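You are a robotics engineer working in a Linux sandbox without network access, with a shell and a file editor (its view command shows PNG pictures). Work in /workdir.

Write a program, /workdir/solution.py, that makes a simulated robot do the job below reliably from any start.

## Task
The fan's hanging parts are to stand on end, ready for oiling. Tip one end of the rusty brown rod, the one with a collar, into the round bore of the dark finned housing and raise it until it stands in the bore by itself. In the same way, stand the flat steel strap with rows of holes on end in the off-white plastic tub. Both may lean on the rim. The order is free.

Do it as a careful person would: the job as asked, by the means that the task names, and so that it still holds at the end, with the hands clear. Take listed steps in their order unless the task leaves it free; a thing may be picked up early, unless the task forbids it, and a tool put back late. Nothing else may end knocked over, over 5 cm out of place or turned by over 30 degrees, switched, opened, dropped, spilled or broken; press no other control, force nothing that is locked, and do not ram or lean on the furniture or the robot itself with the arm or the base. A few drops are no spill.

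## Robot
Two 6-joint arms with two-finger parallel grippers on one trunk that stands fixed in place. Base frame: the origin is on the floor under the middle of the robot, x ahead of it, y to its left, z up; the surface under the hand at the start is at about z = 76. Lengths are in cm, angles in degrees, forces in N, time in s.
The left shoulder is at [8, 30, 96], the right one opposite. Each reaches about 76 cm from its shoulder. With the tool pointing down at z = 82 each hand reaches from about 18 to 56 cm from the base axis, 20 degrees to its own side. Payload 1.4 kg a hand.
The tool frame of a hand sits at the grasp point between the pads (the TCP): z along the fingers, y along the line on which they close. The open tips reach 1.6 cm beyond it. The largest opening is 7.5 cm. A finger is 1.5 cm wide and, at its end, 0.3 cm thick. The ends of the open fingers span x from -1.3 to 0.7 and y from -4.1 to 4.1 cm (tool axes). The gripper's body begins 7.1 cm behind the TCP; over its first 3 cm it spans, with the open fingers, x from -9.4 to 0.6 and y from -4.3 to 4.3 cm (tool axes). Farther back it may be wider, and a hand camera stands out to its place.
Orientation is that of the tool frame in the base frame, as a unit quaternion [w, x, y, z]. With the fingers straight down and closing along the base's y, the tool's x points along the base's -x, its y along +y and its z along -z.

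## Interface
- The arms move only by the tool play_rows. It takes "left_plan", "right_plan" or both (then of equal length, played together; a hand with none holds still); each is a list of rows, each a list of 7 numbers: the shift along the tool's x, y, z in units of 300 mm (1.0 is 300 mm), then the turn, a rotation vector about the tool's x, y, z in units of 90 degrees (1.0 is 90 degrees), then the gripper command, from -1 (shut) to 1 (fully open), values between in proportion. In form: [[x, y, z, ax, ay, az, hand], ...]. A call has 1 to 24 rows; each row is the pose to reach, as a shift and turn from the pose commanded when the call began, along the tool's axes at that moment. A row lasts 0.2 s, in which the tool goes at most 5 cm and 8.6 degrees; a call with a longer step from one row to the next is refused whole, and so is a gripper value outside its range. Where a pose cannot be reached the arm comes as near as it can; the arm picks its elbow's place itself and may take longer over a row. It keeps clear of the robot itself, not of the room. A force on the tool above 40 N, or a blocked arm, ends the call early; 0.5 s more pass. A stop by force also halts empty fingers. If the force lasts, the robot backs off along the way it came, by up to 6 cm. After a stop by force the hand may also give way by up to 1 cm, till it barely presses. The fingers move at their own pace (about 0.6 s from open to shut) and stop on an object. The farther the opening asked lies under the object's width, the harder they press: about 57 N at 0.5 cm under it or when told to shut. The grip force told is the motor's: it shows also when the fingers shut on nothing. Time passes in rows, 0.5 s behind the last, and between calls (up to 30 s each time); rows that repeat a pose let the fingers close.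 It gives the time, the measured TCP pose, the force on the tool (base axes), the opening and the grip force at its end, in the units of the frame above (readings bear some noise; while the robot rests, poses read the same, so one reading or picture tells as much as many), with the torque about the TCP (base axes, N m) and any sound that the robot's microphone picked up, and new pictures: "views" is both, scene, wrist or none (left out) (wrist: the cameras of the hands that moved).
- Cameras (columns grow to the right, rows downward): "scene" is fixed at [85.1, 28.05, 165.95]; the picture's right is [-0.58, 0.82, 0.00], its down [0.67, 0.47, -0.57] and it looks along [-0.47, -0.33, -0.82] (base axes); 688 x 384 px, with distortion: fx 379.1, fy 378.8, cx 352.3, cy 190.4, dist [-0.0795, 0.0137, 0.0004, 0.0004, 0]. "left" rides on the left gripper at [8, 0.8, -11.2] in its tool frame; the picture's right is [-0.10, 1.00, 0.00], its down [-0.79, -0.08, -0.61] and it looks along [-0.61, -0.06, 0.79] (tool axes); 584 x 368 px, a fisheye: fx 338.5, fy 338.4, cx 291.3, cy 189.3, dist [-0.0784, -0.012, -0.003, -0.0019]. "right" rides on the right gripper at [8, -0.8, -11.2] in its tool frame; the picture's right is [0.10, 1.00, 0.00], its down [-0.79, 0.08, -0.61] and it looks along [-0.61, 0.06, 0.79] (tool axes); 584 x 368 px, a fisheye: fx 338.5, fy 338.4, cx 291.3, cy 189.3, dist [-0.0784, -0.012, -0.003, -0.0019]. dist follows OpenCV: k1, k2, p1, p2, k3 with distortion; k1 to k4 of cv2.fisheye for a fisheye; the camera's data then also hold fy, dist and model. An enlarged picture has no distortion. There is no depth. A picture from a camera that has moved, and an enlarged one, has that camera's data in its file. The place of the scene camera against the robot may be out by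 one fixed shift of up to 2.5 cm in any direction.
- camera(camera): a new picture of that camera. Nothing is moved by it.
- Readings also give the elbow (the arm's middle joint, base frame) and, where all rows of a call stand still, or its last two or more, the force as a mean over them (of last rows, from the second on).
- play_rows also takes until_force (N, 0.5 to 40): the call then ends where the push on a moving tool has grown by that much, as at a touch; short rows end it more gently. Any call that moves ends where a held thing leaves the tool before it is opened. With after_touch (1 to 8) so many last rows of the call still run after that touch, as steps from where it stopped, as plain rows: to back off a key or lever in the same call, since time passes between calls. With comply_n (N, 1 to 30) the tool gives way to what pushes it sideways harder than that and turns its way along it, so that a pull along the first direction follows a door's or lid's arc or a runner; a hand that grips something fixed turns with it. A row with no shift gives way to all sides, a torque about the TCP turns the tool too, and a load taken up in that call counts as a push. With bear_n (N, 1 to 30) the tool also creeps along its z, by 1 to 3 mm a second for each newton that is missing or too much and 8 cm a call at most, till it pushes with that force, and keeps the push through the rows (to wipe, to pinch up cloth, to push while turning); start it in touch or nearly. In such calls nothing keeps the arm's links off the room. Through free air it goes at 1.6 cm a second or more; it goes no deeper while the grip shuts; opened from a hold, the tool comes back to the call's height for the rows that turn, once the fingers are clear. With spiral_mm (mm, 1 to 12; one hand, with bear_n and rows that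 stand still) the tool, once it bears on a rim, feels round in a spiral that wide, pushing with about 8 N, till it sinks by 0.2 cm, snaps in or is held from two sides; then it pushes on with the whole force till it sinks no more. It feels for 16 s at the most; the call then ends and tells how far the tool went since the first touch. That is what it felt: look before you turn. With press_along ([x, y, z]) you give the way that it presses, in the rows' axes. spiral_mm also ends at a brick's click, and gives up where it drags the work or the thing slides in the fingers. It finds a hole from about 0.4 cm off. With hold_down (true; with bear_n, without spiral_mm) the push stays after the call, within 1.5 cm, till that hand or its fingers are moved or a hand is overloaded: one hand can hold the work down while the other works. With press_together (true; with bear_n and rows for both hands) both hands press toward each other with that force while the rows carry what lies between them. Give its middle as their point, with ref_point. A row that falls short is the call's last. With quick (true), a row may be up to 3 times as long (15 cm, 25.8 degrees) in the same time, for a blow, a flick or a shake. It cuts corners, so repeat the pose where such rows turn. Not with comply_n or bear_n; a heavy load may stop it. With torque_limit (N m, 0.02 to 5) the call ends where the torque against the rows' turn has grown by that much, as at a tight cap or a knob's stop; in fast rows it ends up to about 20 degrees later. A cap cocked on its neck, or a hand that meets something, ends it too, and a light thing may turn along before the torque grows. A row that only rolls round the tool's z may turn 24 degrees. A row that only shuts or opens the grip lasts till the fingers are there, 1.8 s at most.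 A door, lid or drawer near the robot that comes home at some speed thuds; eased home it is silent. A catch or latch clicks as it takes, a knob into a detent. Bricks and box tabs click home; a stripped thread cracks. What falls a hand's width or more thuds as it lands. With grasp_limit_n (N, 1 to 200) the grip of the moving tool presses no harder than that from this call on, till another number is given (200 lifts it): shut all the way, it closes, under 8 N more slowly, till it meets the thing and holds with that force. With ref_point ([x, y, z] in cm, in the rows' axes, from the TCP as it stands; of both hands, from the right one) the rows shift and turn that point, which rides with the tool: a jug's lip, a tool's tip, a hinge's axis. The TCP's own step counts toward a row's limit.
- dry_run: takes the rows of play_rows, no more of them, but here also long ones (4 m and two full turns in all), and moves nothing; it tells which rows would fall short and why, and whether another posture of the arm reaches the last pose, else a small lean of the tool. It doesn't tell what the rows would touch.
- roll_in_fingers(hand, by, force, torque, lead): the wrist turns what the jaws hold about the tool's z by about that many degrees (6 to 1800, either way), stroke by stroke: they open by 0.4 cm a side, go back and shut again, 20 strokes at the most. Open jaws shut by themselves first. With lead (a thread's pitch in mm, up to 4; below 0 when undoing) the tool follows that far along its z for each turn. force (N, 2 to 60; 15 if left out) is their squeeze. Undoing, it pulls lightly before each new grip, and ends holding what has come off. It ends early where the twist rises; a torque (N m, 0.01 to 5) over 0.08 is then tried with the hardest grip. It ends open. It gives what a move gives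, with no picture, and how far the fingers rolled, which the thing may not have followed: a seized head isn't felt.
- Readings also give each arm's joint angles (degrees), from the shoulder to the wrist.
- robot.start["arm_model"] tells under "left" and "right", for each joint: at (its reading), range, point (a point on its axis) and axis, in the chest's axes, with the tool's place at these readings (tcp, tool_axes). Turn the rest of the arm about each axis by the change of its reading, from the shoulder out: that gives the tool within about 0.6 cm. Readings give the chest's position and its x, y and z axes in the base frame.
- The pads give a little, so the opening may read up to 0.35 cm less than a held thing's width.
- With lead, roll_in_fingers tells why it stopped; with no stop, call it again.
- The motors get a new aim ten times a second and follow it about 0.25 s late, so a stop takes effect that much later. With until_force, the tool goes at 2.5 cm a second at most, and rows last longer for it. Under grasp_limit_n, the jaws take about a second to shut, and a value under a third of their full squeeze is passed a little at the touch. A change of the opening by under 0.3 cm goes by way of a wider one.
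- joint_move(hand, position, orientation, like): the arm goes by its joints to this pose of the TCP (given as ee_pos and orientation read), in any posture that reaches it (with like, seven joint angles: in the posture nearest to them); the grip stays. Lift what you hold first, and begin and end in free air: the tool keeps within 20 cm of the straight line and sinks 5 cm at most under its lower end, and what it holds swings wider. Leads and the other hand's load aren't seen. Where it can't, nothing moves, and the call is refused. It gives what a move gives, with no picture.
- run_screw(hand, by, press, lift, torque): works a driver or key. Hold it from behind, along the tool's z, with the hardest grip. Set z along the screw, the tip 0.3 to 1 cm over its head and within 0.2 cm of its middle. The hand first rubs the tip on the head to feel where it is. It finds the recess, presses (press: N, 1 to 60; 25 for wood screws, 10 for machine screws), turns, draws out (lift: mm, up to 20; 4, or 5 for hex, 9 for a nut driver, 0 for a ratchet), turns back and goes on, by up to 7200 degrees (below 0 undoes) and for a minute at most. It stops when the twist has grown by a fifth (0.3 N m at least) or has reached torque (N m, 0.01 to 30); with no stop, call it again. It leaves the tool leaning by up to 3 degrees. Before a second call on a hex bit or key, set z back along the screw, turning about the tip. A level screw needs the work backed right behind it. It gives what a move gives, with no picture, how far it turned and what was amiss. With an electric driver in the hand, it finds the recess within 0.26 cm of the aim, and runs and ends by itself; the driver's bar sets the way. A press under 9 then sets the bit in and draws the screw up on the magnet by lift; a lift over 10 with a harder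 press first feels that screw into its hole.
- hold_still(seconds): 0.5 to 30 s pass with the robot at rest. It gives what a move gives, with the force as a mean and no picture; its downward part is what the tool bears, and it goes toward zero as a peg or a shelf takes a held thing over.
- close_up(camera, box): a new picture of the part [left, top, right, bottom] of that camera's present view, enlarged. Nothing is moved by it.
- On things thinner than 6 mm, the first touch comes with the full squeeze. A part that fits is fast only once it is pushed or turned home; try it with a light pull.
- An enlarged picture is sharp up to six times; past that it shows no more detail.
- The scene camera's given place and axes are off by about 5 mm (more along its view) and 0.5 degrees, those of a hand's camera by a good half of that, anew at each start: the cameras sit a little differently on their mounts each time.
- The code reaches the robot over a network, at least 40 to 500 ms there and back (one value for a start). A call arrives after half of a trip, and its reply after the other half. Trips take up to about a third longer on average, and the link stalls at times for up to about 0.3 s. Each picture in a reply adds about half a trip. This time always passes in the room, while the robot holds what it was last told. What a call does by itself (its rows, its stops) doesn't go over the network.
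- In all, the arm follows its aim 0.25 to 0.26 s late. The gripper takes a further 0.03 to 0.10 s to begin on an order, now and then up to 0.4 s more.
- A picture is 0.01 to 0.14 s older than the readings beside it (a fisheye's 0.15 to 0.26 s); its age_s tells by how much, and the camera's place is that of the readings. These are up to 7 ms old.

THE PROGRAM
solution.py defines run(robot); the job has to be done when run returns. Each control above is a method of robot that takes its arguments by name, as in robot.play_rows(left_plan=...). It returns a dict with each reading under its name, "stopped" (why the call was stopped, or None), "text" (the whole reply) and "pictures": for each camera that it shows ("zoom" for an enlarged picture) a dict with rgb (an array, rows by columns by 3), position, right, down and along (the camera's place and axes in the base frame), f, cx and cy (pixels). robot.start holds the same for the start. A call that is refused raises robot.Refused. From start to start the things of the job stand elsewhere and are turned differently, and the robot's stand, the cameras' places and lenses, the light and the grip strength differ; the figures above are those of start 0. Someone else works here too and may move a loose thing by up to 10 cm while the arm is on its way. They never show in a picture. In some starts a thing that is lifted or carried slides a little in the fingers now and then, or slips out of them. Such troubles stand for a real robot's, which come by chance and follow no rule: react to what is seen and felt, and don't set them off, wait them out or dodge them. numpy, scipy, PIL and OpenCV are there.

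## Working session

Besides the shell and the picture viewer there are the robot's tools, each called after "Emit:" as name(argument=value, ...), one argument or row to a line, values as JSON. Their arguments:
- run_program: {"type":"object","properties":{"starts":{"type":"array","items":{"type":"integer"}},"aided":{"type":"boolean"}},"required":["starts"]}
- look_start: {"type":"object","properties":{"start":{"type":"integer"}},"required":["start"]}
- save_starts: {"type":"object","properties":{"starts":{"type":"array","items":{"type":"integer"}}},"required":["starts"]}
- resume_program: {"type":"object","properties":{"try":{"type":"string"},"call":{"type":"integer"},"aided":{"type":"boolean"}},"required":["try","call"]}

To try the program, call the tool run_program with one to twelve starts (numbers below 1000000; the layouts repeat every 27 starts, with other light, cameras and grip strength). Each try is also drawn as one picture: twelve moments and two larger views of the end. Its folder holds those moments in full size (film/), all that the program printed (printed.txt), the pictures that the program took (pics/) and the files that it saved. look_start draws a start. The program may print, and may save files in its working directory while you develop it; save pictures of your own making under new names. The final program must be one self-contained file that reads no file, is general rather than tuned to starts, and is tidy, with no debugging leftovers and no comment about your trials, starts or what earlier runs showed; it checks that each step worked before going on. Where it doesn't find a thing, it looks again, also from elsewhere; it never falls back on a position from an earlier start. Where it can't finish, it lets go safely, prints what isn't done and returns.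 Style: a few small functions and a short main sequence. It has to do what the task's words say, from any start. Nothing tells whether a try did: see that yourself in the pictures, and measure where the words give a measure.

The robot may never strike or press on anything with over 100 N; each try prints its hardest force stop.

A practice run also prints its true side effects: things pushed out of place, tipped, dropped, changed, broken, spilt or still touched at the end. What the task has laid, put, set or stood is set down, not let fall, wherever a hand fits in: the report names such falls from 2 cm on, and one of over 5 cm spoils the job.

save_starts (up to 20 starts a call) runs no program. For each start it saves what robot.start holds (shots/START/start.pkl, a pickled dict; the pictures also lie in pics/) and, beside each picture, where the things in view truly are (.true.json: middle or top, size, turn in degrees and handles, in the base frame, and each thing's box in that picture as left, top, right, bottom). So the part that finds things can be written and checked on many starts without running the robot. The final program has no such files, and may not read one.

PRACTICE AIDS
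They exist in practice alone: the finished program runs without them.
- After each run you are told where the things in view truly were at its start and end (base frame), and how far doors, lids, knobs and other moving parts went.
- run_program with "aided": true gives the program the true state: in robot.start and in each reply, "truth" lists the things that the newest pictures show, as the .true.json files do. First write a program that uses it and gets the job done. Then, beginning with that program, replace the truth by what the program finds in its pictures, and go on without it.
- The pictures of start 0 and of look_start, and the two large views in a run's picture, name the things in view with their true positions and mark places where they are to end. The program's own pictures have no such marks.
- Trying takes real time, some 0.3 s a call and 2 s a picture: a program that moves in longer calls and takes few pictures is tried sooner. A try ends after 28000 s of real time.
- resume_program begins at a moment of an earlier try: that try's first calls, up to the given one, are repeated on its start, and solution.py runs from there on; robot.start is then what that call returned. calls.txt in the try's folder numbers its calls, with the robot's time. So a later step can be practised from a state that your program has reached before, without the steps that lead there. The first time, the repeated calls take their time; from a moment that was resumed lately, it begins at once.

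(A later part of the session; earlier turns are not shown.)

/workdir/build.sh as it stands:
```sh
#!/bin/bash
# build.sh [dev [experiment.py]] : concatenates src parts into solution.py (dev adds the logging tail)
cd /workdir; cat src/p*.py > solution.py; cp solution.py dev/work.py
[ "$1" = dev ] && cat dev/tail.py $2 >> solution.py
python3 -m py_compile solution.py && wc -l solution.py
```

```bash
cd /workdir; cat src/p3*.py src/p4*.py
```

```text
# ---------------------------------------------------------------- finding things

@dataclass(frozen=True)
class Thing:
    """A thing's outline (a rounded rectangle at height z) and its ranges of lightness, warmth and redness."""
    name: str
    half_length: float
    half_width: float
    rounding: float
    z: float
    colour: tuple
    least_fit: float
    mass: float = 0.0
    depth: float = 0.0
    wall: float = 0.0
    play: float = 0.0       # how far from a vessel's middle its thing touches the rim

    def distance(self, points):
        """Signed distance from the outline, in the thing's own frame."""
        over = np.abs(points[..., :2]) - (self.half_length, self.half_width) + self.rounding
        return norm(np.maximum(over, 0), axis=-1) + np.minimum(over.max(-1), 0) - self.rounding


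ROD = Thing("rod", 15.2, 1.2, 0, TABLE + 1.4, ((0.0, 0.55), (0.2, 0.8), (0.04, 0.2)), 0.45, mass=0.5)
STRAP = Thing("strap", 7.0, 2.2, 0, TABLE + 0.4, ((0.2, 0.85), (0.05, 0.3), (-0.05, 0.04)), 0.54, mass=0.15)
HOUSING = Thing("housing", 5.0, 5.0, 5.0, TABLE + 13.5, ((-1, 0.32), (0.12, 0.7), (0.0, 0.15)), 0.33, depth=13.5, wall=2.7, play=3.8)
TUB = Thing("tub", 5.2, 5.2, 5.2, TABLE + 8.7, ((0.15, 1.4), (0.08, 0.45), (-0.12, 0.015)), 0.6, depth=8.3, wall=0.3, play=4.5)
BENCH = ((0.6, 1.6), (-0.12, 0.22), (-0.06, 0.04))
VESSEL = {STRAP: TUB, ROD: HOUSING}


def tints(colour):
    red, green, blue = np.moveaxis(np.log(colour + 0.05), -1, 0)
    return colour.mean(-1), red - blue, (red + blue) / 2 - green


def likeness(colour, ranges):
    """1 for colours well within the ranges, 0 for those well outside."""
    within = [np.minimum(tint - low, high - tint) / soft for tint, (low, high), soft in zip(tints(colour), ranges, (0.12, 0.08, 0.025))]
    return np.clip(np.min(within, 0) + 0.5, 0, 1)


def evidence(views, thing, points, step):
    """Over a plane of points, averaged over the views: seen at all, the thing's colour, and the lie of edges."""
    total = np.zeros((4,) + points.shape[:2], np.float32)
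    for view in views:
        if np.isnan(view.sample(points[::6, ::6])).all():
            continue
        sight = points - origin(view.pose)
        colour = view.sample(points)
        colour[-sight[..., 2] < 0.3 * norm(sight, axis=-1)] = np.nan
        grey, warmth, _ = tints(colour)
        slopes = [np.gradient(cv2.GaussianBlur(tint, (5, 5), 0.18 / step), step) for tint in (np.log(grey + 0.1), 3 * warmth)]
        doubled = np.array([(dx + 1j * dy) ** 2 for dx, dy in slopes])
        edge = doubled.sum(0) * (np.abs(doubled).sum(0) + 0.04) ** -1
        total += np.nan_to_num([np.isfinite(grey), likeness(colour, thing.colour), edge.real, edge.imag])
    return total / np.maximum(total[0], 1)


def best_fit(views, thing, frame, bounds, step, turns, prior):
    """How well (1 at best) and where the outline fits best in the frame's plane. The prior scores places."""
    margin = step * np.ceil((thing.half_length + 2.5) / step)
    points = apply(frame, plane(bounds + (-margin, margin), step, 0))
    seen, like, edge_cos, edge_sin = evidence(views, thing, points, step)
    patch = plane(square(margin) + (0, step / 2), step, 0)
    inner = (slice(len(patch) // 2, -(len(patch) // 2)),) * 2
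    bonus = prior(points[inner])
    fits = []
    for turn in [0] if thing.rounding else turns:
        distance = thing.distance(apply(spin("z", -turn), patch))
        dx, dy = np.gradient(distance, step)
        inside, outside, rim = (k / k.sum() for k in (distance < -0.2, np.abs(distance - 1.5) < 0.7, np.exp(-(distance / 0.25) ** 2)))
        contrast = inside - (0.1 if thing.rounding else 0.5) * outside
        layers = [(seen, inside), (like, contrast), (edge_cos, rim * (dx**2 - dy**2)), (edge_sin, rim * 2 * dx * dy)]
        shown, filled, *edges = (cv2.filter2D(image, -1, kernel)[inner] for image, kernel in layers)
        score = (filled + (sum(edges) - shown) / 2) / (0.25 + 0.75 * shown) + bonus
        pose = frame @ spin("z", turn)
        pose[:3, 3] = points[inner].reshape(-1, 3)[score.argmax()]
        fits.append((score.max(), pose))
    return max(fits, key=lambda fit: fit[0])


def nearness(pose, weight):
    return lambda points: -weight * norm(points - origin(pose), axis=-1)


def find(views, thing, frame, bounds, prior):
    """The best fit of a thing that rests on the bench, and its pose."""
    pose = best_fit(views, thing, frame, bounds, 0.35, np.arange(-90, 90, 4), prior)[1]
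    return best_fit(views, thing, pose, square(1.5), 0.12, np.arange(-4, 4.1), nearness(pose, 0.004))


def collar_first(views, pose):
    """The rod's pose with x toward its lighter, warmer collar."""
    spots = apply(pose, grid([-12.7, -7, 7, 12.7], np.linspace(-0.7, 0.7, 8), [0])[:, :, 0])
    votes = 0
    for view in views:
        grey, warmth, _ = tints(view.sample(spots).mean(1))
        glow = np.log(grey + 0.05) + 2 * warmth
        votes += np.nan_to_num(np.clip(glow[[0, 3]] - glow[[1, 2]] - 0.25, -0.3, 0.3)) @ (-1, 1)
    return pose if votes >= 0 else pose @ spin("z", 180)


def swung(view, thing, grip):
    """By what angle a held thing's foot has sunk about the grip, a frame between the pads; told by the taper of its sides."""
    grey = cv2.GaussianBlur(np.log(view.picture["rgb"].mean(-1, dtype=np.float32) + 10), (1, 5), 0)
    step = np.abs(np.roll(grey, 1, 1) - np.roll(grey, -1, 1))
    step /= step + 0.08
    along, widths = np.linspace(1.5, 6, 24), 0
    lines = grid(*[np.arange(0.55, 1.3, 0.007) * thing.half_width] * 2).reshape(-1, 2)
    for side in (1, -1):
        outermost = step - (np.roll(step, 3 * side, 1) + np.roll(step, 5 * side, 1)) / 2
        points = apply(grip, origin(shift(along, side * np.linspace(*lines.T, len(along), axis=1))))
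        widths = widths + lines[np.nansum(view.sample(points, outermost), 1).argmax()]
    eye = origin(inv(grip) @ view.pose)
    near, far = eye + (origin(shift(along[[0, -1]])) - eye) * 2 * thing.half_width / widths[:, None]
    x, _, z = far - (near + (0, 0, -0.4)) / 2
    return np.degrees(np.arctan2(-z, x))


def pooled(layers):
    """The mean of arrays, one for each view, in which NaN means unseen; what only one of several views sees counts half."""
    total = count = views = 0
    for views, layer in enumerate(layers, 1):
        total, count = total + np.nan_to_num(layer), count + np.isfinite(layer)
    return total / np.maximum(count, min(views, 2))


def traits(view, thing, poses, buried):
    """Along both sides of a thing in these poses: the contrast of its edge, and the unevenness of its margin and of its row of holes."""
    middle = apply(poses, origin(shift(np.linspace(0.3, 2 * thing.half_length - buried, 14 if buried else 22) - thing.half_length)))
    sight = middle[:, 0] - origin(view.pose)
    across = np.cross(poses[:, :3, 0], sight / norm(sight, axis=1, keepdims=True))
    broadside = norm(across, axis=1, keepdims=True)
    across = across / broadside if thing is ROD else poses[:, :3, 1]
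    lines = (thing.half_width + 0.35, thing.half_width - 0.3, 1.0)
    colour = np.array([[view.sample(middle + side * line * across[:, None]) for side in (1, -1)] for line in lines])
    grey = np.log(colour.mean(-1) + 0.1)
    edges = likeness(colour[1], thing.colour) * np.tanh(np.abs(grey[0] - grey[1]) / 0.2) * np.minimum(2 * broadside, 1)
    return np.r_[[edges], np.tanh((ndimage.convolve1d(grey[1:], (1, -2, 1)) / 0.2) ** 2)]


def shown(views, thing, poses, buried=0):
    """How well (1 at best) the views show a thing in poses of any attitude, but for that length of its foot."""
    edges, margins, holes = pooled(traits(view, thing, poses, buried) for view in views).mean(3)
    return edges.min(0) * ((1 if thing is ROD else holes.min(0)) - margins.mean(0))


def refine(views, thing, poses, buried=0):
    """How well the thing is shown in the best pose near the given ones, and that pose."""
    chance = np.random.default_rng(0)
    for spread in (1, 0.5, 0.25, 0.12):
        twists = chance.normal(0, spread, (6000, 6)) * (0.3 if buried else 1.5, 1, 1, 8, 2.5, 3)
        poses = np.resize(poses, (6000, 4, 4)) @ to_pose(twists)
        scores = shown(views, thing, poses, buried)
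        poses = poses[np.argsort(-scores)[:100]]
    return scores.max(), poses[0]


def find_fallen(views, thing, allowed):
    """The best fit of a thing that may lean on something or stand on end, and its pose, with z upward or toward the robot."""
    points, chance = grid(*(np.arange(*span) for span in WORKSPACE), TABLE + np.arange(2 * thing.half_length)), np.random.default_rng(0)
    like = pooled(likeness(view.sample(points.reshape(len(points), -1, 3)), thing.colour) for view in views).reshape(points.shape[:3]) ** 2
    slender = (like - 2 * ndimage.gaussian_filter(like, 2.5)) * allowed(points)
    middles = points.reshape(-1, 3)[np.argsort(-slender.ravel())[:1500]].repeat(150, 0)
    poses = shift(*middles.T) @ spin("z", chance.uniform(0, 360, len(middles))) @ spin("y", 90 * chance.random(len(middles)) ** 2)
    axes = apply(poses, origin(shift(np.linspace(-1, 1, 9) * (thing.half_length - 1)))) - points[0, 0, 0]
    scores = ndimage.map_coordinates(slender, axes.T, order=1).mean(0) - 0.02 * np.abs(axes[:, -1, 2] - 1)
    fit, pose = refine(views, thing, poses[np.argsort(-scores)[:500]])
    _, y, z = ((0, 0, 1) - origin(pose) * (0.002, 0.002, 0)) @ pose[:3, :3]
    return fit, pose @ spin("x", np.degrees(np.arctan2(-y, z)) if thing is ROD else 180 * (z < 0))


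def propped(thing, poses):
    """Whether a thing in these poses rests on anything but the bench alone."""
    return np.abs(poses[..., 2, 3] - thing.z) > 0.01


# ---------------------------------------------------------------- what is known of the bench

CELL = 0.5


def lookout(hand, outward, roll=0):
    """Joint angles from which the hand's camera overlooks the bench; with a roll it looks back from farther out."""
    shoulder = 20 if roll else -5
    return np.array([SIDE[hand] * outward, shoulder, 91 - shoulder, 83, 0, SIDE[hand] * roll])


def lookup(chart, points):
    index = ((points[..., :2] - WORKSPACE[:, 0]) / CELL + 0.5).astype(int)
    return chart[index[..., 0].clip(0, chart.shape[0] - 1), index[..., 1].clip(0, chart.shape[1] - 1)]


def box_distance(bounds, points):
    over = np.abs(points - bounds.mean(1)) - np.ptp(bounds, axis=1) / 2
    return norm(np.maximum(over, 0), axis=-1) + np.minimum(over.max(-1), 0)


def body_distance(thing, pose, points):
    """Distance from a thing's body; a vessel's reaches from its rim down to the bench."""
    local = (points - origin(pose)) @ pose[:3, :3]
    if thing in VESSEL:
        return box_distance(np.outer([thing.half_length, thing.half_width, thing.z - TABLE], [-1, 1]), local)
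    return post_distance(thing.half_width + thing.wall, 0, local)


def post_distance(radius, top, points):
    beside, above = norm(points[..., :2], axis=-1) - radius, points[..., 2] - top
    return np.hypot(np.maximum(beside, 0), np.maximum(above, 0)) + np.minimum(np.maximum(beside, above), 0)


class World:
    """The arms, the places of the job's things and a chart of everything else."""

    def __init__(self, robot):
        self.robot = robot
        self.arms = {hand: Arm(robot, hand) for hand in SIDE}
        self.errors = {hand: np.zeros(6) for hand in SIDE}
        self.scene = View("scene", robot.start["pictures"]["scene"], self.arms)
        self.views, self.matches, self.places, self.stood, self.setbacks = [], [], {}, set(), Counter()
        self.patience = 7.0
        self.ceiling = np.zeros(plane(WORKSPACE, CELL, 0).shape[:2])
        self.off_bench = self.free = self.ceiling

    def snap(self, hand):
        return View(hand, self.robot.camera(camera=hand)["pictures"][hand], self.arms)

    def zoom(self, corners):
        """A list with an enlarged scene picture that holds the given pixels; empty if they are out of view."""
        low, high = np.nan_to_num([corners.min(0), corners.max(0)]).clip(0, self.scene.colour.shape[1::-1]).astype(int)
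        if min(high - low) < 20:
            return []
        view = View("scene", self.robot.close_up(camera="scene", box=[*low.tolist(), *high.tolist()])["pictures"]["zoom"], self.arms)
        view.pose = self.scene.pose
        return [view]

    def zoom_on(self, pose, radius):
        return self.zoom(self.scene.project(origin(pose) + circle(radius, 12)))

    def tiles(self):
        """Enlarged scene pictures of all that the arms could reach."""
        reach = plane(WORKSPACE, 3, TABLE).reshape(-1, 3)
        pixels = self.scene.project(reach[(reach[:, 0] > 10) & (norm(reach[:, :2], axis=1) < 85)])
        size = np.array(self.scene.colour.shape[1::-1]) / 3
        boxes = [np.array([corner - 0.04, corner + 1.04]) * size for corner in grid(range(3), range(3)).reshape(-1, 2)]
        return [view for low, high in boxes if ((pixels > low) & (pixels < high)).all(1).sum() > 12 for view in self.zoom(np.array([low, high]))]

    def register(self, views, rough=False):
        """Tie new views to the known ones, and so learn where the cameras and the hands truly are."""
        known = len(self.views)
        for view in views:
            if view.q is not None:
                view.pose = forward(view.camera, view.q + self.errors[view.camera]) @ inv(forward(view.camera, view.q)) @ view.given
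            view.find_marks()
        self.views += views
        pairs = [(n, m, a, b) for (m, b), (n, a) in itertools.combinations(enumerate(self.views), 2) if n >= known and m < 24]
        if rough:
            adjust(self.views, [(n, m, *rays) for n, m, a, b in pairs if (a.q is None) != (b.q is None) for rays in common_marks(a, b, 7)])
        self.matches += [(n, m, *rays) for n, m, a, b in pairs for rays in common_marks(a, b, 2)]
        for hand, (steady, latest) in adjust(self.views + [self.scene], self.matches).items():
            self.errors[hand] = steady
            self.arms[hand].error = steady + latest * (views[-1].camera == hand)

    def outline_bench(self):
        """Chart the distance from the stretch of bench whose marks were matched."""
        marks = [(on_table(self.views[n].pose, a), on_table(self.views[m].pose, b)) for n, m, a, b in self.matches]
        marks = np.array([a for a, b in marks if norm(a - b) < 0.2])
        beyond = np.ones(self.ceiling.shape, np.uint8)
        if len(marks):
            cv2.fillConvexPoly(beyond, cv2.convexHull(np.int32((marks - WORKSPACE[:, 0]) / CELL)[:, ::-1].copy()), 0)
            self.off_bench = ndimage.distance_transform_edt(beyond) * CELL

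    def chart(self, views):
        """Carve away all space through which some view sees bare bench; other things may stand in what is left."""
        points = plane(WORKSPACE, CELL, TABLE)
        masks = [view.bare() for view in views]
        solid, heights = np.ones(points.shape[:2], bool), np.zeros(points.shape[:2])
        for height in range(19):
            seen = np.array([view.sample(points + (0, 0, height), mask) for view, mask in zip(views, masks)])
            own = np.zeros_like(solid)
            for thing, pose in self.places.items():
                margin = {ROD: 2, STRAP: 1.2, TUB: 0.9, HOUSING: 4.3 if height > 9 else -np.inf}[thing]
                own |= body_distance(thing, pose, points + (0, 0, height)) < margin
            if height == 0:
                free = own | ((seen >= 0.5).sum(0) > (seen < 0.5).sum(0))
            solid &= (seen < 0.5).any(0) & ~(seen >= 0.5).any(0) & ~own
            heights += solid
        heights[box_distance(PLINTH, points + (0, 0, 7)) < 5] = 0
        cone = -2.5 * norm(plane(square(3) + (0, CELL), CELL, 0), axis=-1)
        self.ceiling = ndimage.grey_dilation(np.where(heights > 0, TABLE + heights + 0.5, TABLE - 20), structure=cone)
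        patches = ndimage.label(free & (self.off_bench < 1))[0]
        bench = patches == 1 + np.bincount(patches.ravel(), minlength=2)[1:].argmax()
        self.free = ndimage.distance_transform_edt(ndimage.binary_closing(bench)) * CELL

    def in_vessel(self, thing, pose):
        vessel = VESSEL[thing]
        return vessel in self.places and body_distance(vessel, self.places[vessel], apply(pose, spine(thing))).min() < -3.5

    def room(self, points, but=(), over_bench=False):
        """Distances from what is surely there (the robot's trunk, the job's things) and from what the chart only suspects."""
        sure = [box_distance(part, points) - 1 for part in (PLINTH, COLUMN)] + [points[..., 2] - TABLE] * over_bench
        sure += [body_distance(thing, pose, points) for thing, pose in self.places.items() if thing not in but]
        for thing, vessel in VESSEL.items():
            if vessel in self.places and thing not in self.places:
                sure.append(post_distance(4 + thing.half_length / 2.2, 2 * thing.half_length - vessel.depth, points - origin(self.places[vessel])))
        return np.min(sure, 0), (points[..., 2] - lookup(self.ceiling, points)) / 1.5
```

```bash
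cd /workdir; cat src/p5*.py
```

```text
# ---------------------------------------------------------------- planning

HOVER = 8.0
IMPOSSIBLE = 100.0
HANDOVER = 6.0
SHUT = 0.4


@dataclass
class Grasp:
    """A way to hold a thing. In the hand, the thing's x axis points to its foot, on the camera's side."""
    thing: Thing
    hand: str
    turned: int             # 180 if the foot is the lying thing's other end
    offset: float           # from the thing's middle to the fingertips, away from the foot
    flat: np.ndarray        # the tool's pose in the thing's frame as it is taken
    cost: float
    for_standing: bool
    swing: float = 0.0      # how far the foot has since sunk about the grip

    @property
    def pushing(self):
        return self.offset > self.thing.half_length

    @property
    def opening(self):
        return SHUT if self.pushing else min(2 * self.thing.half_width + 3, 7.0)

    def on(self, place):
        return place @ spin("z", self.turned) @ self.flat

    @property
    def tool(self):
        return shift(x=-self.offset) @ spin("y", -self.swing) @ shift(x=self.offset) @ self.flat


@dataclass
class Stand:
    """How a held thing goes into its vessel: tipped in at one tilt, raised to another on the way down and leant on the rim."""
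    thing: Thing
    facing: float           # bearing of the hand from the thing
    leaning: float          # bearing toward which the top leans
    entry_tilt: float
    tilt: float

    def pose(self, vessel, height):
        """The thing's pose with its foot so high over the vessel's floor."""
        depth, play = VESSEL[self.thing].depth, VESSEL[self.thing].play
        share = np.clip(height / (depth + 1), 0, 1)
        aside = (play - depth * np.tan(np.radians(self.tilt))) * (1 - share)
        foot = shift(*origin(vessel)) @ spin("z", self.leaning) @ shift(x=aside, z=height - depth)
        lean = spin("y", self.tilt + (self.entry_tilt - self.tilt) * share**2)
        return foot @ lean @ spin("z", self.facing - self.leaning) @ spin("y", 90) @ shift(x=-self.thing.half_length)


def spine(thing, count=9):
    """Points that span a thing, in its frame."""
    return grid(np.linspace(-1, 1, count) * thing.half_length, np.array([-1, 1]) * thing.half_width, [0]).reshape(-1, 3)


def outline(load, tool):
    return apply(tool @ inv(load.tool), spine(load.thing))


def heading(pose):
    return np.degrees(np.arctan2(pose[..., 1, 0], pose[..., 0, 0]))


def strain(room, wanted, needed=-np.inf):
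    return (np.clip(wanted - room, 0, 3 * wanted) / wanted) ** 2 + IMPOSSIBLE * (room < needed)


def arm_room(world, hand, q, width, but, over_bench):
    """Least distances of hand and forearm from what is surely there and from what is suspected."""
    _, elbow, forearm, wrist, tool = links(hand, q)
    joints = np.stack([origin(wrist), origin(forearm), origin(elbow + forearm) / 2], -2)
    points = np.concatenate([apply(tool, np.concatenate(hand_parts(width))), joints], -2)
    girth = np.r_[np.zeros(points.shape[-2] - 3), 4.5, 4.5, 4.5]
    return [(room - girth).min(-1) for room in world.room(points, but, over_bench)]


def hand_cost(world, hand, tools, width, but, reach=0.5, over_bench=False):
    """How awkward tool poses are: near the arm's limits, or near something."""
    q, spare = inverse(hand, tools)
    cost = 3 * strain(spare, reach + 3, reach) + (q[..., 4] / 90) ** 2
    ok = cost < IMPOSSIBLE
    sure, suspected = arm_room(world, hand, q[ok], width, but, over_bench)
    cost[ok] += 6 * strain(sure, 3, 0.6) + 3 * strain(suspected, 2.5)
    return cost


def travel_cost(world, arm, q):
    """How unfit postures are for passing through; a load is best carried low and over bare bench."""
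    carried, tools = [arm.load.thing] if arm.load else [], forward(arm.hand, q)
    rooms = np.array(arm_room(world, arm.hand, q, arm.opening, carried, True))
    cost = strain(inverse(arm.hand, tools)[1], 2)
    if arm.load:
        points = outline(arm.load, tools)
        rooms = np.minimum(rooms, np.min(world.room(points, carried, True), -1))
        cost += (points[..., 2].mean(-1) - TABLE) / 100 + 0.25 * (lookup(world.free, points) < 1).mean(-1)
    return cost + 4 * strain(rooms[0], 8, 1.5) + 2 * strain(rooms[1], 6)


def route(world, arm, goal):
    """Stations in joint space that take the arm and its load to the goal by the best of many ways."""
    chance = np.random.default_rng(0)
    best = np.linspace(arm.angles() + arm.error, goal, 4)
    for spread in (1, 0.5, 0.25) if arm.load else (1,):
        detours = chance.normal(0, 1, (200, 1, 6)) + chance.normal(0, 0.6, (200, 2, 6))
        detours *= np.linspace(0, spread, 200)[:, None, None] * (10, 25, 25, 30, 10, 15)
        knots = best + np.pad(detours, ((0, 0), (1, 1), (0, 0)))
        knots[:, 1:3] = knots[:, 1:3].clip(JOINT_LOW + 6, JOINT_HIGH - 6)
        q = np.linspace(knots[:, :-1], knots[:, 1:], 8, axis=2)
        steps = norm(np.diff(origin(forward(arm.hand, q)), axis=2), axis=-1) + norm(np.diff(q, axis=2), axis=-1) / 5
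        costs = (travel_cost(world, arm, (q[:, :, 1:] + q[:, :, :-1]) / 2) + 0.15) * steps
        best = knots[costs.sum((1, 2)).argmin()]
    return best[1:]


def vantage(world, arm, point, avoid=()):
    """A tool pose from which the hand's camera sees a point past the fingers, and its bearing, if possible none of those to avoid."""
    bearing, slope, distance, side = grid(np.arange(0, 360, 15), (20, 35, 50, 62), (28, 36, 46, 58), (-25, 25)).reshape(-1, 4).T
    eye = shift(*point) @ spin("z", bearing) @ spin("y", slope) @ shift(z=distance) @ spin("y", 180)
    tools = eye @ spin("z", 180) @ spin("x", side) @ spin("y", 30) @ shift(x=-8, z=11.2)
    q, spare = inverse(arm.hand, tools)
    costs = travel_cost(world, arm, q) + strain(spare, 3, 1) + (distance / 50) ** 2 + (slope / 80) ** 2 + norm(q - arm.angles(), axis=1) / 200
    for used in avoid:
        costs += 3 * np.cos(np.radians(bearing - used) / 2) ** 8
    return tools[costs.argmin()], bearing[costs.argmin()]


def grasps(world, thing):
    """All the ways in which a hand might take a lying thing; those that have failed cost more."""
    if thing is ROD:
        ways = itertools.product(SIDE, (0, 180), (-10, -6, -1.5, 1, 3, 5, 7, 10), (-22, -10, 0, 12, 24), (-35, -18, 0, 18, 35))
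    else:
        ways = itertools.product(SIDE, (0, 180), (-4, 0, 3.5, 4.7), (-20, -10, 0, 12, 22, 30), (0,))
    for hand, turned, offset, pitch, side in ways:
        tips = shift(x=-offset, z=TABLE - thing.z + 1.2 * abs(np.tan(np.radians(side))) + abs(pitch) / 60)
        flat = tips @ spin("x", 180 + side) @ spin("y", pitch) @ shift(*-FINGERTIP)
        if thing is ROD:
            cost = (pitch / 35) ** 2 + (side / 15) ** 2 + ((offset + (-1.4 if turned else 1.4)) / 3.5) ** 2
        else:
            cost = (pitch / 22) ** 2 + (offset / 4.7) ** 4
        cost += world.setbacks[thing, hand, turned, offset]
        yield Grasp(thing, hand, turned, offset, flat, cost, 0 < offset < 8 and not side and (thing is STRAP or not turned))


def grasp_cost(world, grasp, places):
    tools = grasp.on(places)
    path = np.stack([tools @ shift(z=along) for along in (-HOVER, 1)])
    steep = bool(places[:, 2, 2].min() < 0.85)
    return hand_cost(world, grasp.hand, path, grasp.opening, [grasp.thing], over_bench=steep).max(0) + grasp.cost


def grasp_pose(world, grasp):
    """The tool pose that takes the thing where it is; a little to one side if a finger comes close to something else."""
    asides = np.linspace(-0.8, 0.8, 5)
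    tools = grasp.on(world.places[grasp.thing]) @ shift(y=asides)
    return tools[np.argmin(hand_cost(world, grasp.hand, tools, grasp.opening, [grasp.thing]) + 1.5 * asides**2)]


def best_stand(world, grasp):
    """The cheapest way to stand the thing up from this grasp, and its cost."""
    thing = grasp.thing
    vessel, depth = world.places[VESSEL[thing]], VESSEL[thing].depth
    x, y, _ = arm_base(grasp.hand) - origin(vessel)
    leans, tilts = (range(0, 360, 45), ((9, 9), (22, 9))) if thing is ROD else ((0, 180), ((10, 10), (24, 10), (24, 22)))
    facings = np.degrees(np.arctan2(y, x)) + np.arange(-90, 91, 10)
    choices = np.array([(facing, facing + lean, *tilt) for facing, lean, tilt in itertools.product(facings, leans, tilts)]).T
    stands = Stand(thing, *choices)
    path = np.stack([stands.pose(vessel, height) for height in (depth + 5, depth / 2, 0)]) @ grasp.tool
    costs = hand_cost(world, grasp.hand, np.r_[path, path[-1:] @ shift(z=-9)], 2 * thing.half_width + 2, [thing], 1.5, True)
    costs = costs.max(0) + costs.mean(0) / 2 + (stands.entry_tilt / 40) ** 2 + (stands.tilt / 20) ** 4
    return costs.min() + thing.mass * (grasp.offset / 4) ** 4, Stand(thing, *choices[:, costs.argmin()])


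def apart(thing, pose, other):
    return norm(apply(pose, spine(thing)) - apply(other, spine(thing)), axis=1).max()


def pinned(thing, poses):
    """Whether the thing lies too close to the plinth to be lifted."""
    over = apply(poses, spine(thing))
    over[..., 2] = PLINTH[2].mean()
    return (box_distance(PLINTH, over).min(-1) < 2) & ~propped(thing, poses)


def between(start, end, share):
    """Poses on the bench that lead from one to another."""
    turn = (heading(end) - heading(start) + 180) % 360 - 180
    place = origin(start) + np.multiply.outer(share, origin(end) - origin(start))
    return shift(*np.moveaxis(place, -1, 0)) @ spin("z", heading(start) + np.multiply.outer(share, turn))


def spots(world, thing):
    """Poses on bare bench, clear of everything, where the thing could be put down; many are near where it lies."""
    now, chance = world.places[thing], np.random.default_rng(0)
    far = shift(*chance.uniform((15, -60), (62, 60), (4000, 2)).T, thing.z) @ spin("z", chance.uniform(0, 360, 4000))
    near = shift(*chance.normal(now[:2, 3], 9, (1500, 2)).T, thing.z) @ spin("z", chance.normal(heading(now), 25, 1500))
    picks = []
    for poses, count in ((far, 300), (near, 120)):
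        points = apply(poses, spine(thing))
        clear = (lookup(world.free, points).min(1) > 2) & (world.room(points, [thing])[0].min(1) > 3.5) & ~pinned(thing, poses)
        picks.append(poses[clear][:count])
    return np.concatenate(picks)


def slide_cost(world, thing, ends):
    """How awkward it is to slide the thing straight to these poses."""
    points = apply(between(world.places[thing], ends, np.linspace(0.06, 1, 24)), spine(thing, 25))
    sure, suspected = world.room(points, [thing])
    travel = norm(np.diff(points, axis=0), axis=-1).sum(0).max(1)
    return 6 * strain(sure[3:].min((0, 2)), 1.5, 0.3) + (strain(suspected.min(2), 2).mean(0) * 2 + 1 / 8) * travel


def resting_place(world, grasp):
    """A spot, near where the thing was taken, on which the hand can well lay it down again."""
    places = spots(world, grasp.thing)
    return places[np.argmin(grasp_cost(world, grasp, places) + norm(origin(places) - origin(world.places[grasp.thing]), axis=1) / 20)]


def best_nudge(world, thing):
    """For a thing that lies too close along something to be gripped: how to push one end aslant, where to, and the cost."""
    ways, now, length = [], world.places[thing], thing.half_length
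    for hand, turned, out, facing, pitch in itertools.product(SIDE, (0, 180), (1, -1), (90, -90), range(-54, 55, 9)):
        flat = shift(x=-length - 3, z=-0.5) @ spin("z", facing) @ spin("x", 180) @ spin("y", pitch) @ shift(*-FINGERTIP)
        grasp = Grasp(thing, hand, turned, length + 3, flat, world.setbacks[thing, hand, turned, length + 3], False)
        spot = now @ spin("z", turned) @ shift(x=length + 7) @ spin("z", -15 * out) @ shift(x=-length) @ spin("z", turned)
        beyond = lookup(world.off_bench, apply(spot, spine(thing))).mean()
        ways.append((grasp_cost(world, grasp, np.array([now, spot])).sum() + slide_cost(world, thing, spot[None])[0] + beyond, grasp, spot))
    return min(ways, key=lambda way: way[0])


def plan(world, thing):
    """The next move for a lying thing: a grasp, and a better spot to put it, or None if it can be stood up at once."""
    now, options = world.places[thing], list(grasps(world, thing))
    stuck = pinned(thing, now)
    finish = np.array([best_stand(world, grasp)[0] if grasp.for_standing else np.inf for grasp in options])
    take = np.array([grasp_cost(world, grasp, now[None])[0] for grasp in options])
    cost, best, spot = np.inf if stuck else np.min(take + finish), np.argmin(take + finish), None
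    if cost > HANDOVER + finish.min() + 1:
        places = spots(world, thing)
        useful = (finish < min(finish.min() + 4, IMPOSSIBLE)) | (take < min(take.min() + 4, IMPOSSIBLE)) | [grasp.cost < 0.2 for grasp in options]
        hold = np.array([grasp_cost(world, grasp, places) if use else np.full(len(places), np.inf) for grasp, use in zip(options, useful)])
        rest = (hold + finish[:, None]).min(0)
        rest = np.minimum(rest, (hold + HANDOVER + (hold + rest).min(1, keepdims=True)).min(0))
        way = slide_cost(world, thing, places) if stuck else norm(origin(places) - origin(now), axis=1) / 40
        total = take[:, None] + HANDOVER + way + hold + rest
        if total.min() < cost:
            best, index = np.unravel_index(total.argmin(), total.shape)
            cost, spot = total.min(), places[index]
    grasp = options[best]
    if take.min() > 25 and thing is ROD and not propped(thing, now):
        cost, grasp, spot = min((cost, grasp, spot), best_nudge(world, thing), key=lambda way: way[0])
    if cost >= IMPOSSIBLE:
        raise Trouble(f"no way is seen to take the {thing.name} to the {VESSEL[thing].name}")
    return grasp, spot
```

```bash
cd /workdir; cat src/p6*.py; cat dev/tail.py; cat lg.sh
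```

```text
# ---------------------------------------------------------------- looking

LOOKOUTS = ((-5, 0), (-50, 0), (-15, -110), (5, 110), (40, 0))
PARKED = 85


def go(world, arm, tool):
    """Swing to a tool pose through free air; the other arm gets out of the way first."""
    park(world, world.arms["left" if arm.hand == "right" else "right"])
    arm.swing(route(world, arm, inverse(arm.hand, tool)[0]))


def park(world, arm):
    if np.abs(arm.angles() - lookout(arm.hand, PARKED)).max() > 10:
        arm.swing(route(world, arm, lookout(arm.hand, PARKED)))


def raise_hands(world):
    for arm in world.arms.values():
        arm.move(shift(z=10) @ arm.pose())


def locate(world, views, thing):
    """A thing's pose anywhere on the bench, or None."""
    fit, pose = find(views, thing, shift(z=thing.z), WORKSPACE, lambda points: -1.0 * (lookup(world.off_bench, points) > 14))
    found = fit > thing.least_fit
    if thing in VESSEL and fit < 0.7:
        lying = shown(views, thing, pose[None])[0] + 0.2 if found else 0
        stood = standing(views, thing, world.places[VESSEL[thing]]) if VESSEL[thing] in world.places else 0
        better, fallen = find_fallen(views, thing, lambda points: (lookup(world.off_bench, points) < 14) & (world.room(points)[0] > -1))
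        if better > max(0.25, lying, stood) and not world.in_vessel(thing, fallen):
            found, pose = True, fallen
    if found:
        return collar_first(views, pose) if thing is ROD else pose


def survey(world, turn):
    """Look over the bench with all cameras, find the job's things and chart the rest."""
    views = []
    for arm in world.arms.values():
        for q in [lookout(arm.hand, outward + turn, roll) for outward, roll in LOOKOUTS] + [lookout(arm.hand, PARKED)]:
            if arm_room(world, arm.hand, q, OPEN, (), True)[0] > 4:
                arm.opening = SHUT
                go(world, arm, forward(arm.hand, q))
                views.append(world.snap(arm.hand))
    views += world.tiles()
    world.views, world.matches = [], []
    world.register(views, rough=True)
    world.outline_bench()
    for thing, vessel in VESSEL.items():
        for wanted in (vessel, thing) if thing not in world.stood else ():
            world.places.pop(wanted, None)
            pose = locate(world, views, wanted)
            if pose is not None:
                world.places[wanted] = pose
    world.chart(views)


def look_again(world, thing, arm=None):
    """Look for a thing near its known place with the scene camera, and the arm's. Returns how far it has moved, or None."""
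    known = world.places[thing]
    views = world.zoom_on(known, thing.half_length + 17)
    if arm:
        views.append(world.snap(arm.hand))
        world.register(views)
    if propped(thing, known):
        return 0
    fit, pose = find(views, thing, known, square(12), nearness(known, 0.006))
    moved = apart(thing, pose, known)
    if fit > thing.least_fit * (0.7 if moved < 2.5 and arm else 1):
        world.places[thing] = pose
        return moved


def look_at_load(world, arm):
    """Learn from the hand's camera how the load now sits in the fingers. Returns how far it has swung since the last look."""
    check_hold(arm)
    load, known = arm.load, arm.load.swing
    swing = known + swung(world.snap(arm.hand), load.thing, arm.reading() @ inv(load.tool) @ shift(x=-load.offset))
    load.swing = swing if swing > 7 else 0
    return abs(load.swing - known)


def standing(views, thing, place):
    """How well the views show the thing on end in its vessel, whichever way it leans."""
    vessel = VESSEL[thing]
    leaning, tilt = grid(range(0, 360, 10), np.linspace(0, np.degrees(np.arctan2(2 * vessel.play, vessel.depth)), 12)).reshape(-1, 2).T
    return refine(views, thing, Stand(thing, leaning, leaning, tilt, tilt).pose(place, 0), vessel.depth - 1)[0]


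def check_standing(world, thing):
    """See that the thing stands in its vessel; where the scene camera leaves doubt, a hand's looks from up to three sides."""
    place, bearings, views = world.places[VESSEL[thing]], [], []
    arm = world.arms["left" if place[1, 3] > 0 else "right"]
    world.stood.discard(thing)
    while not any(standing([view], thing, place) > 0.35 for view in views + world.zoom_on(place, 22)):
        if len(bearings) == 3:
            raise Trouble(f"the {thing.name} is not seen standing in the {VESSEL[thing].name}")
        tool, bearing = vantage(world, arm, origin(place), bearings)
        bearings.append(bearing)
        arm.opening = SHUT
        go(world, arm, tool)
        views = [world.snap(arm.hand)]
        world.register(views)
    world.stood.add(thing)


# ---------------------------------------------------------------- handling

def check_hold(arm):
    if not arm.holding():
        raise Slip(f"the {arm.hand} hand does not hold the {arm.load.thing.name}")


def approach(world, arm, grasp):
    """Bring the fingers close over a lying thing. False if it is no longer where the grasp was planned."""
    thing, arm.opening = grasp.thing, grasp.opening
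    go(world, arm, grasp_pose(world, grasp) @ shift(z=-HOVER))
    for height in (HOVER, HOVER / 2):
        arm.settle(grasp_pose(world, grasp) @ shift(z=-height))
        moved = look_again(world, thing, arm)
        if moved is None:
            raise Trouble(f"the {thing.name} is no longer seen")
        if moved > 2.5:
            return False
    arm.settle(grasp_pose(world, grasp) @ shift(z=-HOVER / 2))
    return True


def nudge(world, arm, grasp, spot):
    """Push a thing by its end along the bench."""
    start, touching = world.places[grasp.thing], replace(grasp, flat=shift(x=2.2) @ grasp.flat)
    arm.settle(grasp.on(start))
    for place in between(start, spot, np.linspace(0, 1, 7)):
        arm.move(touching.on(place))
    arm.move(shift(z=HOVER) @ grasp.on(spot))
    world.places[grasp.thing] = spot


def pick(world, arm, grasp):
    thing = grasp.thing
    tool, place = grasp_pose(world, grasp), world.places[thing]
    height = arm.sink(lambda height: tool @ shift(z=-height), HOVER / 2, place[:3, 2], -0.7 if propped(thing, place) else -6)
    if height > 1.5:
        raise Trouble(f"the fingers met something over the {thing.name}")
    arm.relax(1 - 12 / max(arm.read("contact_force")[2], 12))
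    arm.grip(0)
    arm.load = replace(grasp, flat=grasp.flat @ shift(z=-height * propped(thing, place)))
    check_hold(arm)


def lift(world, arm):
    """Raise the load until all of it is clear of the bench and the vessels."""
    for _ in range(3):
        if world.room(outline(arm.load, arm.pose()), [arm.load.thing], True)[0].min() > 3.5:
            return
        arm.move(shift(z=HOVER + 1) @ arm.pose())
        look_at_load(world, arm)


def release(arm, width, back):
    arm.relax()
    arm.load = None
    arm.grip(width)
    arm.move(arm.pose() @ shift(z=-back))


def slide(world, arm, spot):
    """Draw the load along the bench."""
    load, start = arm.load, world.places[arm.load.thing]
    level = shift(z=arm.pose()[2, 3] + 0.4 - load.on(start)[2, 3])
    for place in between(start, spot, np.linspace(0, 1, int(apart(load.thing, start, spot) / 2) + 2)):
        arm.move(level @ load.on(place))
    release(arm, load.opening, HOVER)
    world.places[load.thing] = spot


def put_down(world, arm, spot):
    """Carry the load to the spot and lay it on the bench; an end that hangs low touches first and is pushed back up."""
    load, tool = arm.load, arm.load.on(spot)
    height = HOVER + load.thing.z - outline(load, tool)[:, 2].min()
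    go(world, arm, shift(z=height) @ tool)
    arm.settle(shift(z=height) @ tool)
    check_hold(arm)
    height = arm.sink(lambda height: shift(z=height) @ tool, height)
    if height > 1.2:
        arm.grip(2 * load.thing.half_width - 0.1)
        arm.relax()
        arm.sink(lambda height: shift(z=height) @ tool, arm.pose()[2, 3] - tool[2, 3])
    release(arm, load.opening, HOVER)
    world.places[load.thing] = spot


def hover(world, arm):
    """Bring the load's foot over the vessel, looking until neither has moved. Returns the way in."""
    vessel, glanced = VESSEL[arm.load.thing], False
    for _ in range(5):
        cost, stand = best_stand(world, arm.load)
        if cost >= IMPOSSIBLE:
            break
        go(world, arm, stand.pose(world.places[vessel], vessel.depth + 6) @ arm.load.tool)
        moved, turned = look_again(world, vessel), look_at_load(world, arm)
        if moved is None and not glanced:
            go(world, arm, vantage(world, arm, origin(world.places[vessel]))[0])
            glanced = True
            if look_again(world, vessel, arm) is None:
                raise Trouble(f"the {vessel.name} is no longer seen")
        elif (moved or 0) < 2.5 and turned < 7:
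            return stand
    raise Trouble(f"the {arm.load.thing.name} is not brought over the {vessel.name}")


def insert(world, arm):
    """Tip the load's foot into its vessel, raise it while it goes down to the floor, and let go."""
    thing, stand = arm.load.thing, hover(world, arm)
    vessel = VESSEL[thing]
    top = vessel.depth + 5

    def tool_at(height):
        return stand.pose(world.places[vessel], height) @ arm.load.tool

    arm.settle(tool_at(top))
    check_hold(arm)
    if arm.sink(tool_at, top) > vessel.depth - 3.5:
        raise Trouble(f"the {thing.name} does not go into the {vessel.name}")
    leave_standing(world, arm)


def leave_standing(world, arm):
    check_hold(arm)
    del world.places[arm.load.thing]
    release(arm, 2 * arm.load.thing.half_width + 2.4, 12)


def set_down(world, arm):
    """Be rid of a raised load: in its vessel if it is well inside, or else on the bench."""
    tool = arm.pose()
    if world.in_vessel(arm.load.thing, tool @ inv(arm.load.tool)):
        arm.sink(lambda height: shift(z=height - 10) @ tool, 10)
        leave_standing(world, arm)
    else:
        lift(world, arm)
        put_down(world, arm, resting_place(world, arm.load))


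def let_go(world, arm):
    """After trouble: set down what the hand has raised, open the fingers and draw clear."""
    for _ in range(3):
        try:
            if arm.holding() and arm.pose()[2, 3] > TABLE + 4:
                set_down(world, arm)
            elif arm.load or arm.pose()[2, 3] < TABLE + HOVER:
                release(arm, max(arm.read("gripper_width"), 5), HOVER)
            return
        except (Trouble, world.robot.Refused) as trouble:
            print(trouble)


# ---------------------------------------------------------------- the job

def handle(world, arm, grasp, spot):
    """Take a thing to the spot, or with none into its vessel."""
    if not approach(world, arm, grasp):
        return
    if grasp.pushing:
        return nudge(world, arm, grasp, spot)
    pick(world, arm, grasp)
    if spot is not None and pinned(grasp.thing, world.places[grasp.thing]):
        return slide(world, arm, spot)
    lift(world, arm)
    if spot is None:
        insert(world, arm)
    else:
        put_down(world, arm, spot)


def stand_up(world, thing):
    """Move a lying thing about until one hand can take it to its vessel, and stand it there."""
    if VESSEL[thing] not in world.places:
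        raise Trouble(f"the {VESSEL[thing].name} is not found")
    for _ in range(7):
        if thing not in world.places:
            return check_standing(world, thing)
        grasp, spot = plan(world, thing)
        arm = world.arms[grasp.hand]
        try:
            handle(world, arm, grasp, spot)
        except Trouble as trouble:
            world.setbacks[thing, grasp.hand, grasp.turned, grasp.offset] += 0.5 if isinstance(trouble, Slip) else 3
            raise
    raise Trouble(f"the {thing.name} could not be brought within reach")


def attempt(world, step, *arguments):
    """Whether a step went through; if not, the hands let go safely."""
    try:
        step(world, *arguments)
        return True
    except (Trouble, world.robot.Refused) as trouble:
        print(trouble)
        world.patience -= 0.4 if isinstance(trouble, Slip) else 1
        for arm in world.arms.values():
            let_go(world, arm)
        return False


def run(robot):
    world, surveyed = World(robot), False
    attempt(world, raise_hands)
    turns = itertools.cycle((0, 12, -12, 6, -6))
    while world.patience > 0 and world.stood != set(VESSEL):
        for thing in [thing for thing in VESSEL if thing not in world.stood]:
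            surveyed = (surveyed or attempt(world, survey, next(turns))) and attempt(world, stand_up, thing)
        if world.stood == set(VESSEL):
            surveyed = all(attempt(world, check_standing, thing) for thing in VESSEL)
    for arm in world.arms.values():
        attempt(world, park, arm)
    for thing, vessel in VESSEL.items():
        print(f"{'Done' if thing in world.stood else 'NOT done'}: the {thing.name} in the {vessel.name}.")


# ======== development only
import pickle as _pk, time as _time, traceback as _tb, warnings as _wa
_log = open('log.txt', 'w', buffering=1)
np.set_printoptions(suppress=True, linewidth=200, precision=1)
_S = {}
def L(*a): print('%3d %5.0fs' % (_S['r'].n, _S['r'].t), *a, file=_log)
class _Rec:
    def __init__(s, robot): s.r = robot; s.start = robot.start; s.Refused = robot.Refused; s.n = 0; s.t = 0; s.aided = 'truth' in robot.start; s.truth = []
    def __getattr__(s, n):
        def f(**k):
            try: r = getattr(s.r, n)(**k)
            except s.Refused as e: L('STOPPED refused', n, e); raise
            s.n += 1; s.t = r.get('t', s.t); s.truth = (r.get('truth') or []) if r.get('pictures') else []
            if r.get('stopped'): L('STOPPED', n, r['stopped'][:70], [(r.get(h + '_gripper_width'), r.get(h + '_grasp_force')) for h in SIDE], [x for x in r['text'].split('\n') if 'thud' in x])
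            else: [L('TEXT', x[:200]) for x in r['text'].split('\n') if any(w in x for w in ('short', 'sound', 'thud', 'heard'))]
            return r
        return f
_KEY = {'rod': 'down-rod', 'strap': 'strap', 'tub': 'plastic tub', 'housing': 'bore'}
def _truth(thing):
    r = _S['r']
    if not r.aided: return None
    for cam in (None, 'scene', 'left', 'right'):
        for t in r.camera(camera=cam).get('truth', []) if cam else r.truth:
            if _KEY[thing.name] in t['name']: return t
def _ts(thing):
    t = _truth(thing)
    return '' if t is None else f"TRUE {np.array(t.get('centre', t.get('top')))} yaw {t.get('yaw')} tilt {t.get('tilt')} z {t.get('foot_top_z')}"
def _ps(p): return 'None' if p is None else f'{origin(p)} hd {heading(p):.0f} tilt {np.degrees(np.arcsin(-p[2, 0])):.0f}'
def _arm(a): return f"{a.hand[0]} w {a.read('gripper_width'):.2f} g {a.reply[a.hand + '_grasp_force']:.0f} F {np.array(a.reply[a.hand + '_contact_force'])} lag {to_twist(inv(a.aim) @ a.reading())[:3] @ a.aim[:3, :3].T}" + (f" q4 {(a.angles() - inverse(a.hand, a.aim)[0])[3]:.1f}/{sag(a.hand, a.angles(), a.load)[3]:.1f}" if a.load else '')
def _load(a): return '' if not a.load else f'| load {_ps(a.pose() @ inv(a.load.tool))} {_ts(a.load.thing)}'
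def _wrap(owner, name, after=None, before=None):
    f = owner[name] if isinstance(owner, dict) else getattr(owner, name)
    def g(*a, **k):
        if before: before(*a, **k)
        t = _time.process_time(); out = f(*a, **k); _S['dt'] = _time.process_time() - t
        if after: after(out, *a, **k)
        return out
    if isinstance(owner, dict): owner[name] = g
    else: setattr(owner, name, g)
def _gd(g):
    e = Rotation.from_matrix((spin('x', 180) @ g.flat)[:3, :3]).as_euler('XYZ', degrees=True)
    return f'{g.hand[0]} turn{g.turned} off{g.offset} side{e[0]:.0f} pitch{e[1]:.0f}'
def _after_plan(out, w, th):
    g, nx = out
    d = 'STAND' if nx is None else f"{'SLIDE' if pinned(th, w.places[th]) else 'RELAY'} -> {_ps(nx)}"
    L(f"PLAN {th.name} take {grasp_cost(w, g, w.places[th][None])[0] - g.cost:.1f} {_gd(g)} {d} ({_S['dt']:.0f}s)")
def _after_survey(out, w, *a):
    L(f"SURVEY ({_S['dt']:.0f}s) rss {__import__('resource').getrusage(0).ru_maxrss // 1000} errors", w.errors); _snap(w)
    for th, p in w.places.items(): L('   ', th.name, _ps(p), _ts(th))
    _S['k'] = _S.get('k', 0) + 1
    _pk.dump({k: v for k, v in w.__dict__.items() if k in ('errors', 'ceiling', 'off_bench', 'free')} | {'places': {t.name: p for t, p in w.places.items()}}, open(f"world{_S['k']}.pkl", 'wb'))
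def _after_fit(out, views, th, frame, bounds, step, *a, **k): _S['score'] = out[0]
_G = globals()
_wrap(_G, 'plan', _after_plan)
_wrap(_G, 'survey', _after_survey)
_wrap(_G, 'best_fit', _after_fit)
_wrap(_G, 'find', lambda out, v, th, f, b, *a: b is WORKSPACE and L(f"    find {th.name} {_S['score']:.2f}"))
_wrap(_G, 'find_fallen', lambda out, v, th, a: L(f'    fallen {th.name} {out[0]:.2f} {_ps(out[1])}'))
_wrap(_G, 'look_again', lambda out, w, th, a=None: L(f"  look {th.name} {_S['score']:.2f} moved {out and round(out, 1)} {_ps(w.places[th])} {'matches %d' % sum(m[0] == len(w.views) - 1 for m in w.matches) if a else ''} {_ts(th)}"))
_wrap(_G, 'hover', lambda st, w, a: L(f'  HOVER face{st.facing:.0f} lean{st.leaning - st.facing:.0f} tilt{st.entry_tilt:.0f}/{st.tilt:.0f} cost {best_stand(w, a.load)[0]:.1f} {_arm(a)}'))
def _after_standing(score, xs, th, p):
    x = xs[0]
    if len(xs) > 1: return L(f'    pooled standing {th.name} {score:.2f}')
    L(f'  STANDING {th.name} {x.camera} {score:.2f}', _ts(th))
    if score < 0.45:
        with _wa.catch_warnings():
            _wa.simplefilter('ignore')
            _pk.dump(([(x.camera, x.picture, x.pose, np.isnan(x.colour[..., 0]), np.nanmedian(x.picture['rgb'] / x.colour, (0, 1)))], th.name, p), open(f"stand{_S['r'].n}.pkl", 'wb'))
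_wrap(_G, 'standing', _after_standing)
_wrap(Arm, 'move', lambda out, a, g: _S.setdefault('tr', []).append('%.1f/%.1f/%.0f' % (a.pose()[2, 3] - TABLE, a.reading()[2, 3] - a.aim[2, 3], norm(a.read('contact_force')))))
_wrap(Arm, 'sink', lambda out, a, *r, **k: (L('  trace', *_S['tr'][-7:]), L(f'  sink -> {out:.1f} {_arm(a)} {_load(a)}')), lambda a, *r, **k: (_S.update(tr=[]), a.load and L(f'  before sink {_arm(a)} {_load(a)}')))
_wrap(Arm, 'grip', lambda out, a, w: w < a.read('gripper_width') - 0.3 and L(f'  grip {_arm(a)}'))
_wrap(_G, 'lift', lambda out, w, a, *r: L(f'  lifted {_arm(a)} {_load(a)}'))
_wrap(_G, 'release', lambda out, a, *r: L(f"  released {_arm(a)} {_ts(_S['th'])}" if _S['th'] else '  released'), lambda a, *r: (_S.update(th=a.load and a.load.thing),))
_wrap(_G, 'swung', lambda out, v, th, g: (L(f'  swung {th.name} {out:.1f}'), _pk.dump((v.picture, v.pose, th.name, g), open(f"held{_S['r'].n}.pkl", 'wb'))))
def print(*a, file=None, _p=print):
    _p(*a, file=file)
    if file is None: L('PRINT', *a)
class _P(_pk.Pickler):
    def persistent_id(s, o):
        if isinstance(o, Thing): return ('thing', o.name.upper())
        if isinstance(o, _Rec): return ('robot', 0)
        if isinstance(o, type) and _G.get(o.__name__) is o and o.__name__ in ('View', 'Arm', 'World', 'Grasp', 'Stand'): return ('class', o.__name__)
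        if isinstance(o, np.ndarray) and o.ndim == 3 and o.size > 1e5: return ('blank', o.shape)
class _U(_pk.Unpickler):
    def persistent_load(s, p): return _S['r'] if p[0] == 'robot' else np.zeros(p[1], np.uint8) if p[0] == 'blank' else _G[p[1]]
def _snap(w, *extra): _P(open(f"snap{_S['r'].n}.pkl", 'wb')).dump((w, *extra))
def _restore(run, n):
    _S['r'].n = n
    return _U(open(f'/workdir/runs/{run}/snap{n}.pkl', 'rb')).load()
_wrap(_G, 'pick', lambda out, w, a, g: _snap(w, a, g))
_wrap(_G, 'nudge', lambda out, w, a, g, s: L('  nudged', *_S['tr'][-9:], _ps(s), _ts(g.thing)), lambda w, a, g, s: _snap(w, a, g, s))
_run = run
def run(robot):
    _S['r'] = robot = _Rec(robot)
    try:
        _run(robot)
    except Exception:
        L(_tb.format_exc())
    L('END rss %d MB' % (__import__('resource').getrusage(0).ru_maxrss / 1000))
#!/bin/bash
# lg.sh RUN [pattern] [width] [start]: logs of a run (at most 3 TEXT lines and 70 lines a start)
for d in $(ls -d /workdir/runs/$1_start${4:-*} | sort -t t -k3 -n); do echo "== $(basename $d)"; grep -E "${2:-.}" $d/log.txt | grep -v '^  File\|^    [a-z~^_]\|Traceback' | awk '/TEXT/{n++; if(n>3) next} {print}' | sed -E 's/^ *([0-9]+) +[0-9]+s +/\1 /; s/  +/ /g; s/\[ /[/g; s/; the commanded pose is now the measured one//; s/out of reach, approached as far as the arm can: //' | cut -c1-${3:-260} | head -70; done
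```

```bash
cd /workdir; ./build.sh; grep -n "open(\|pickle\|truth" solution.py; python3 -m pyflakes solution.py 2>&1 | head; awk 'length>150' solution.py | wc -l; awk '{ if (length>m) m=length } END {print m}' solution.py
```

```text
1335 solution.py
python3.13: No module named pyflakes
1
153
```

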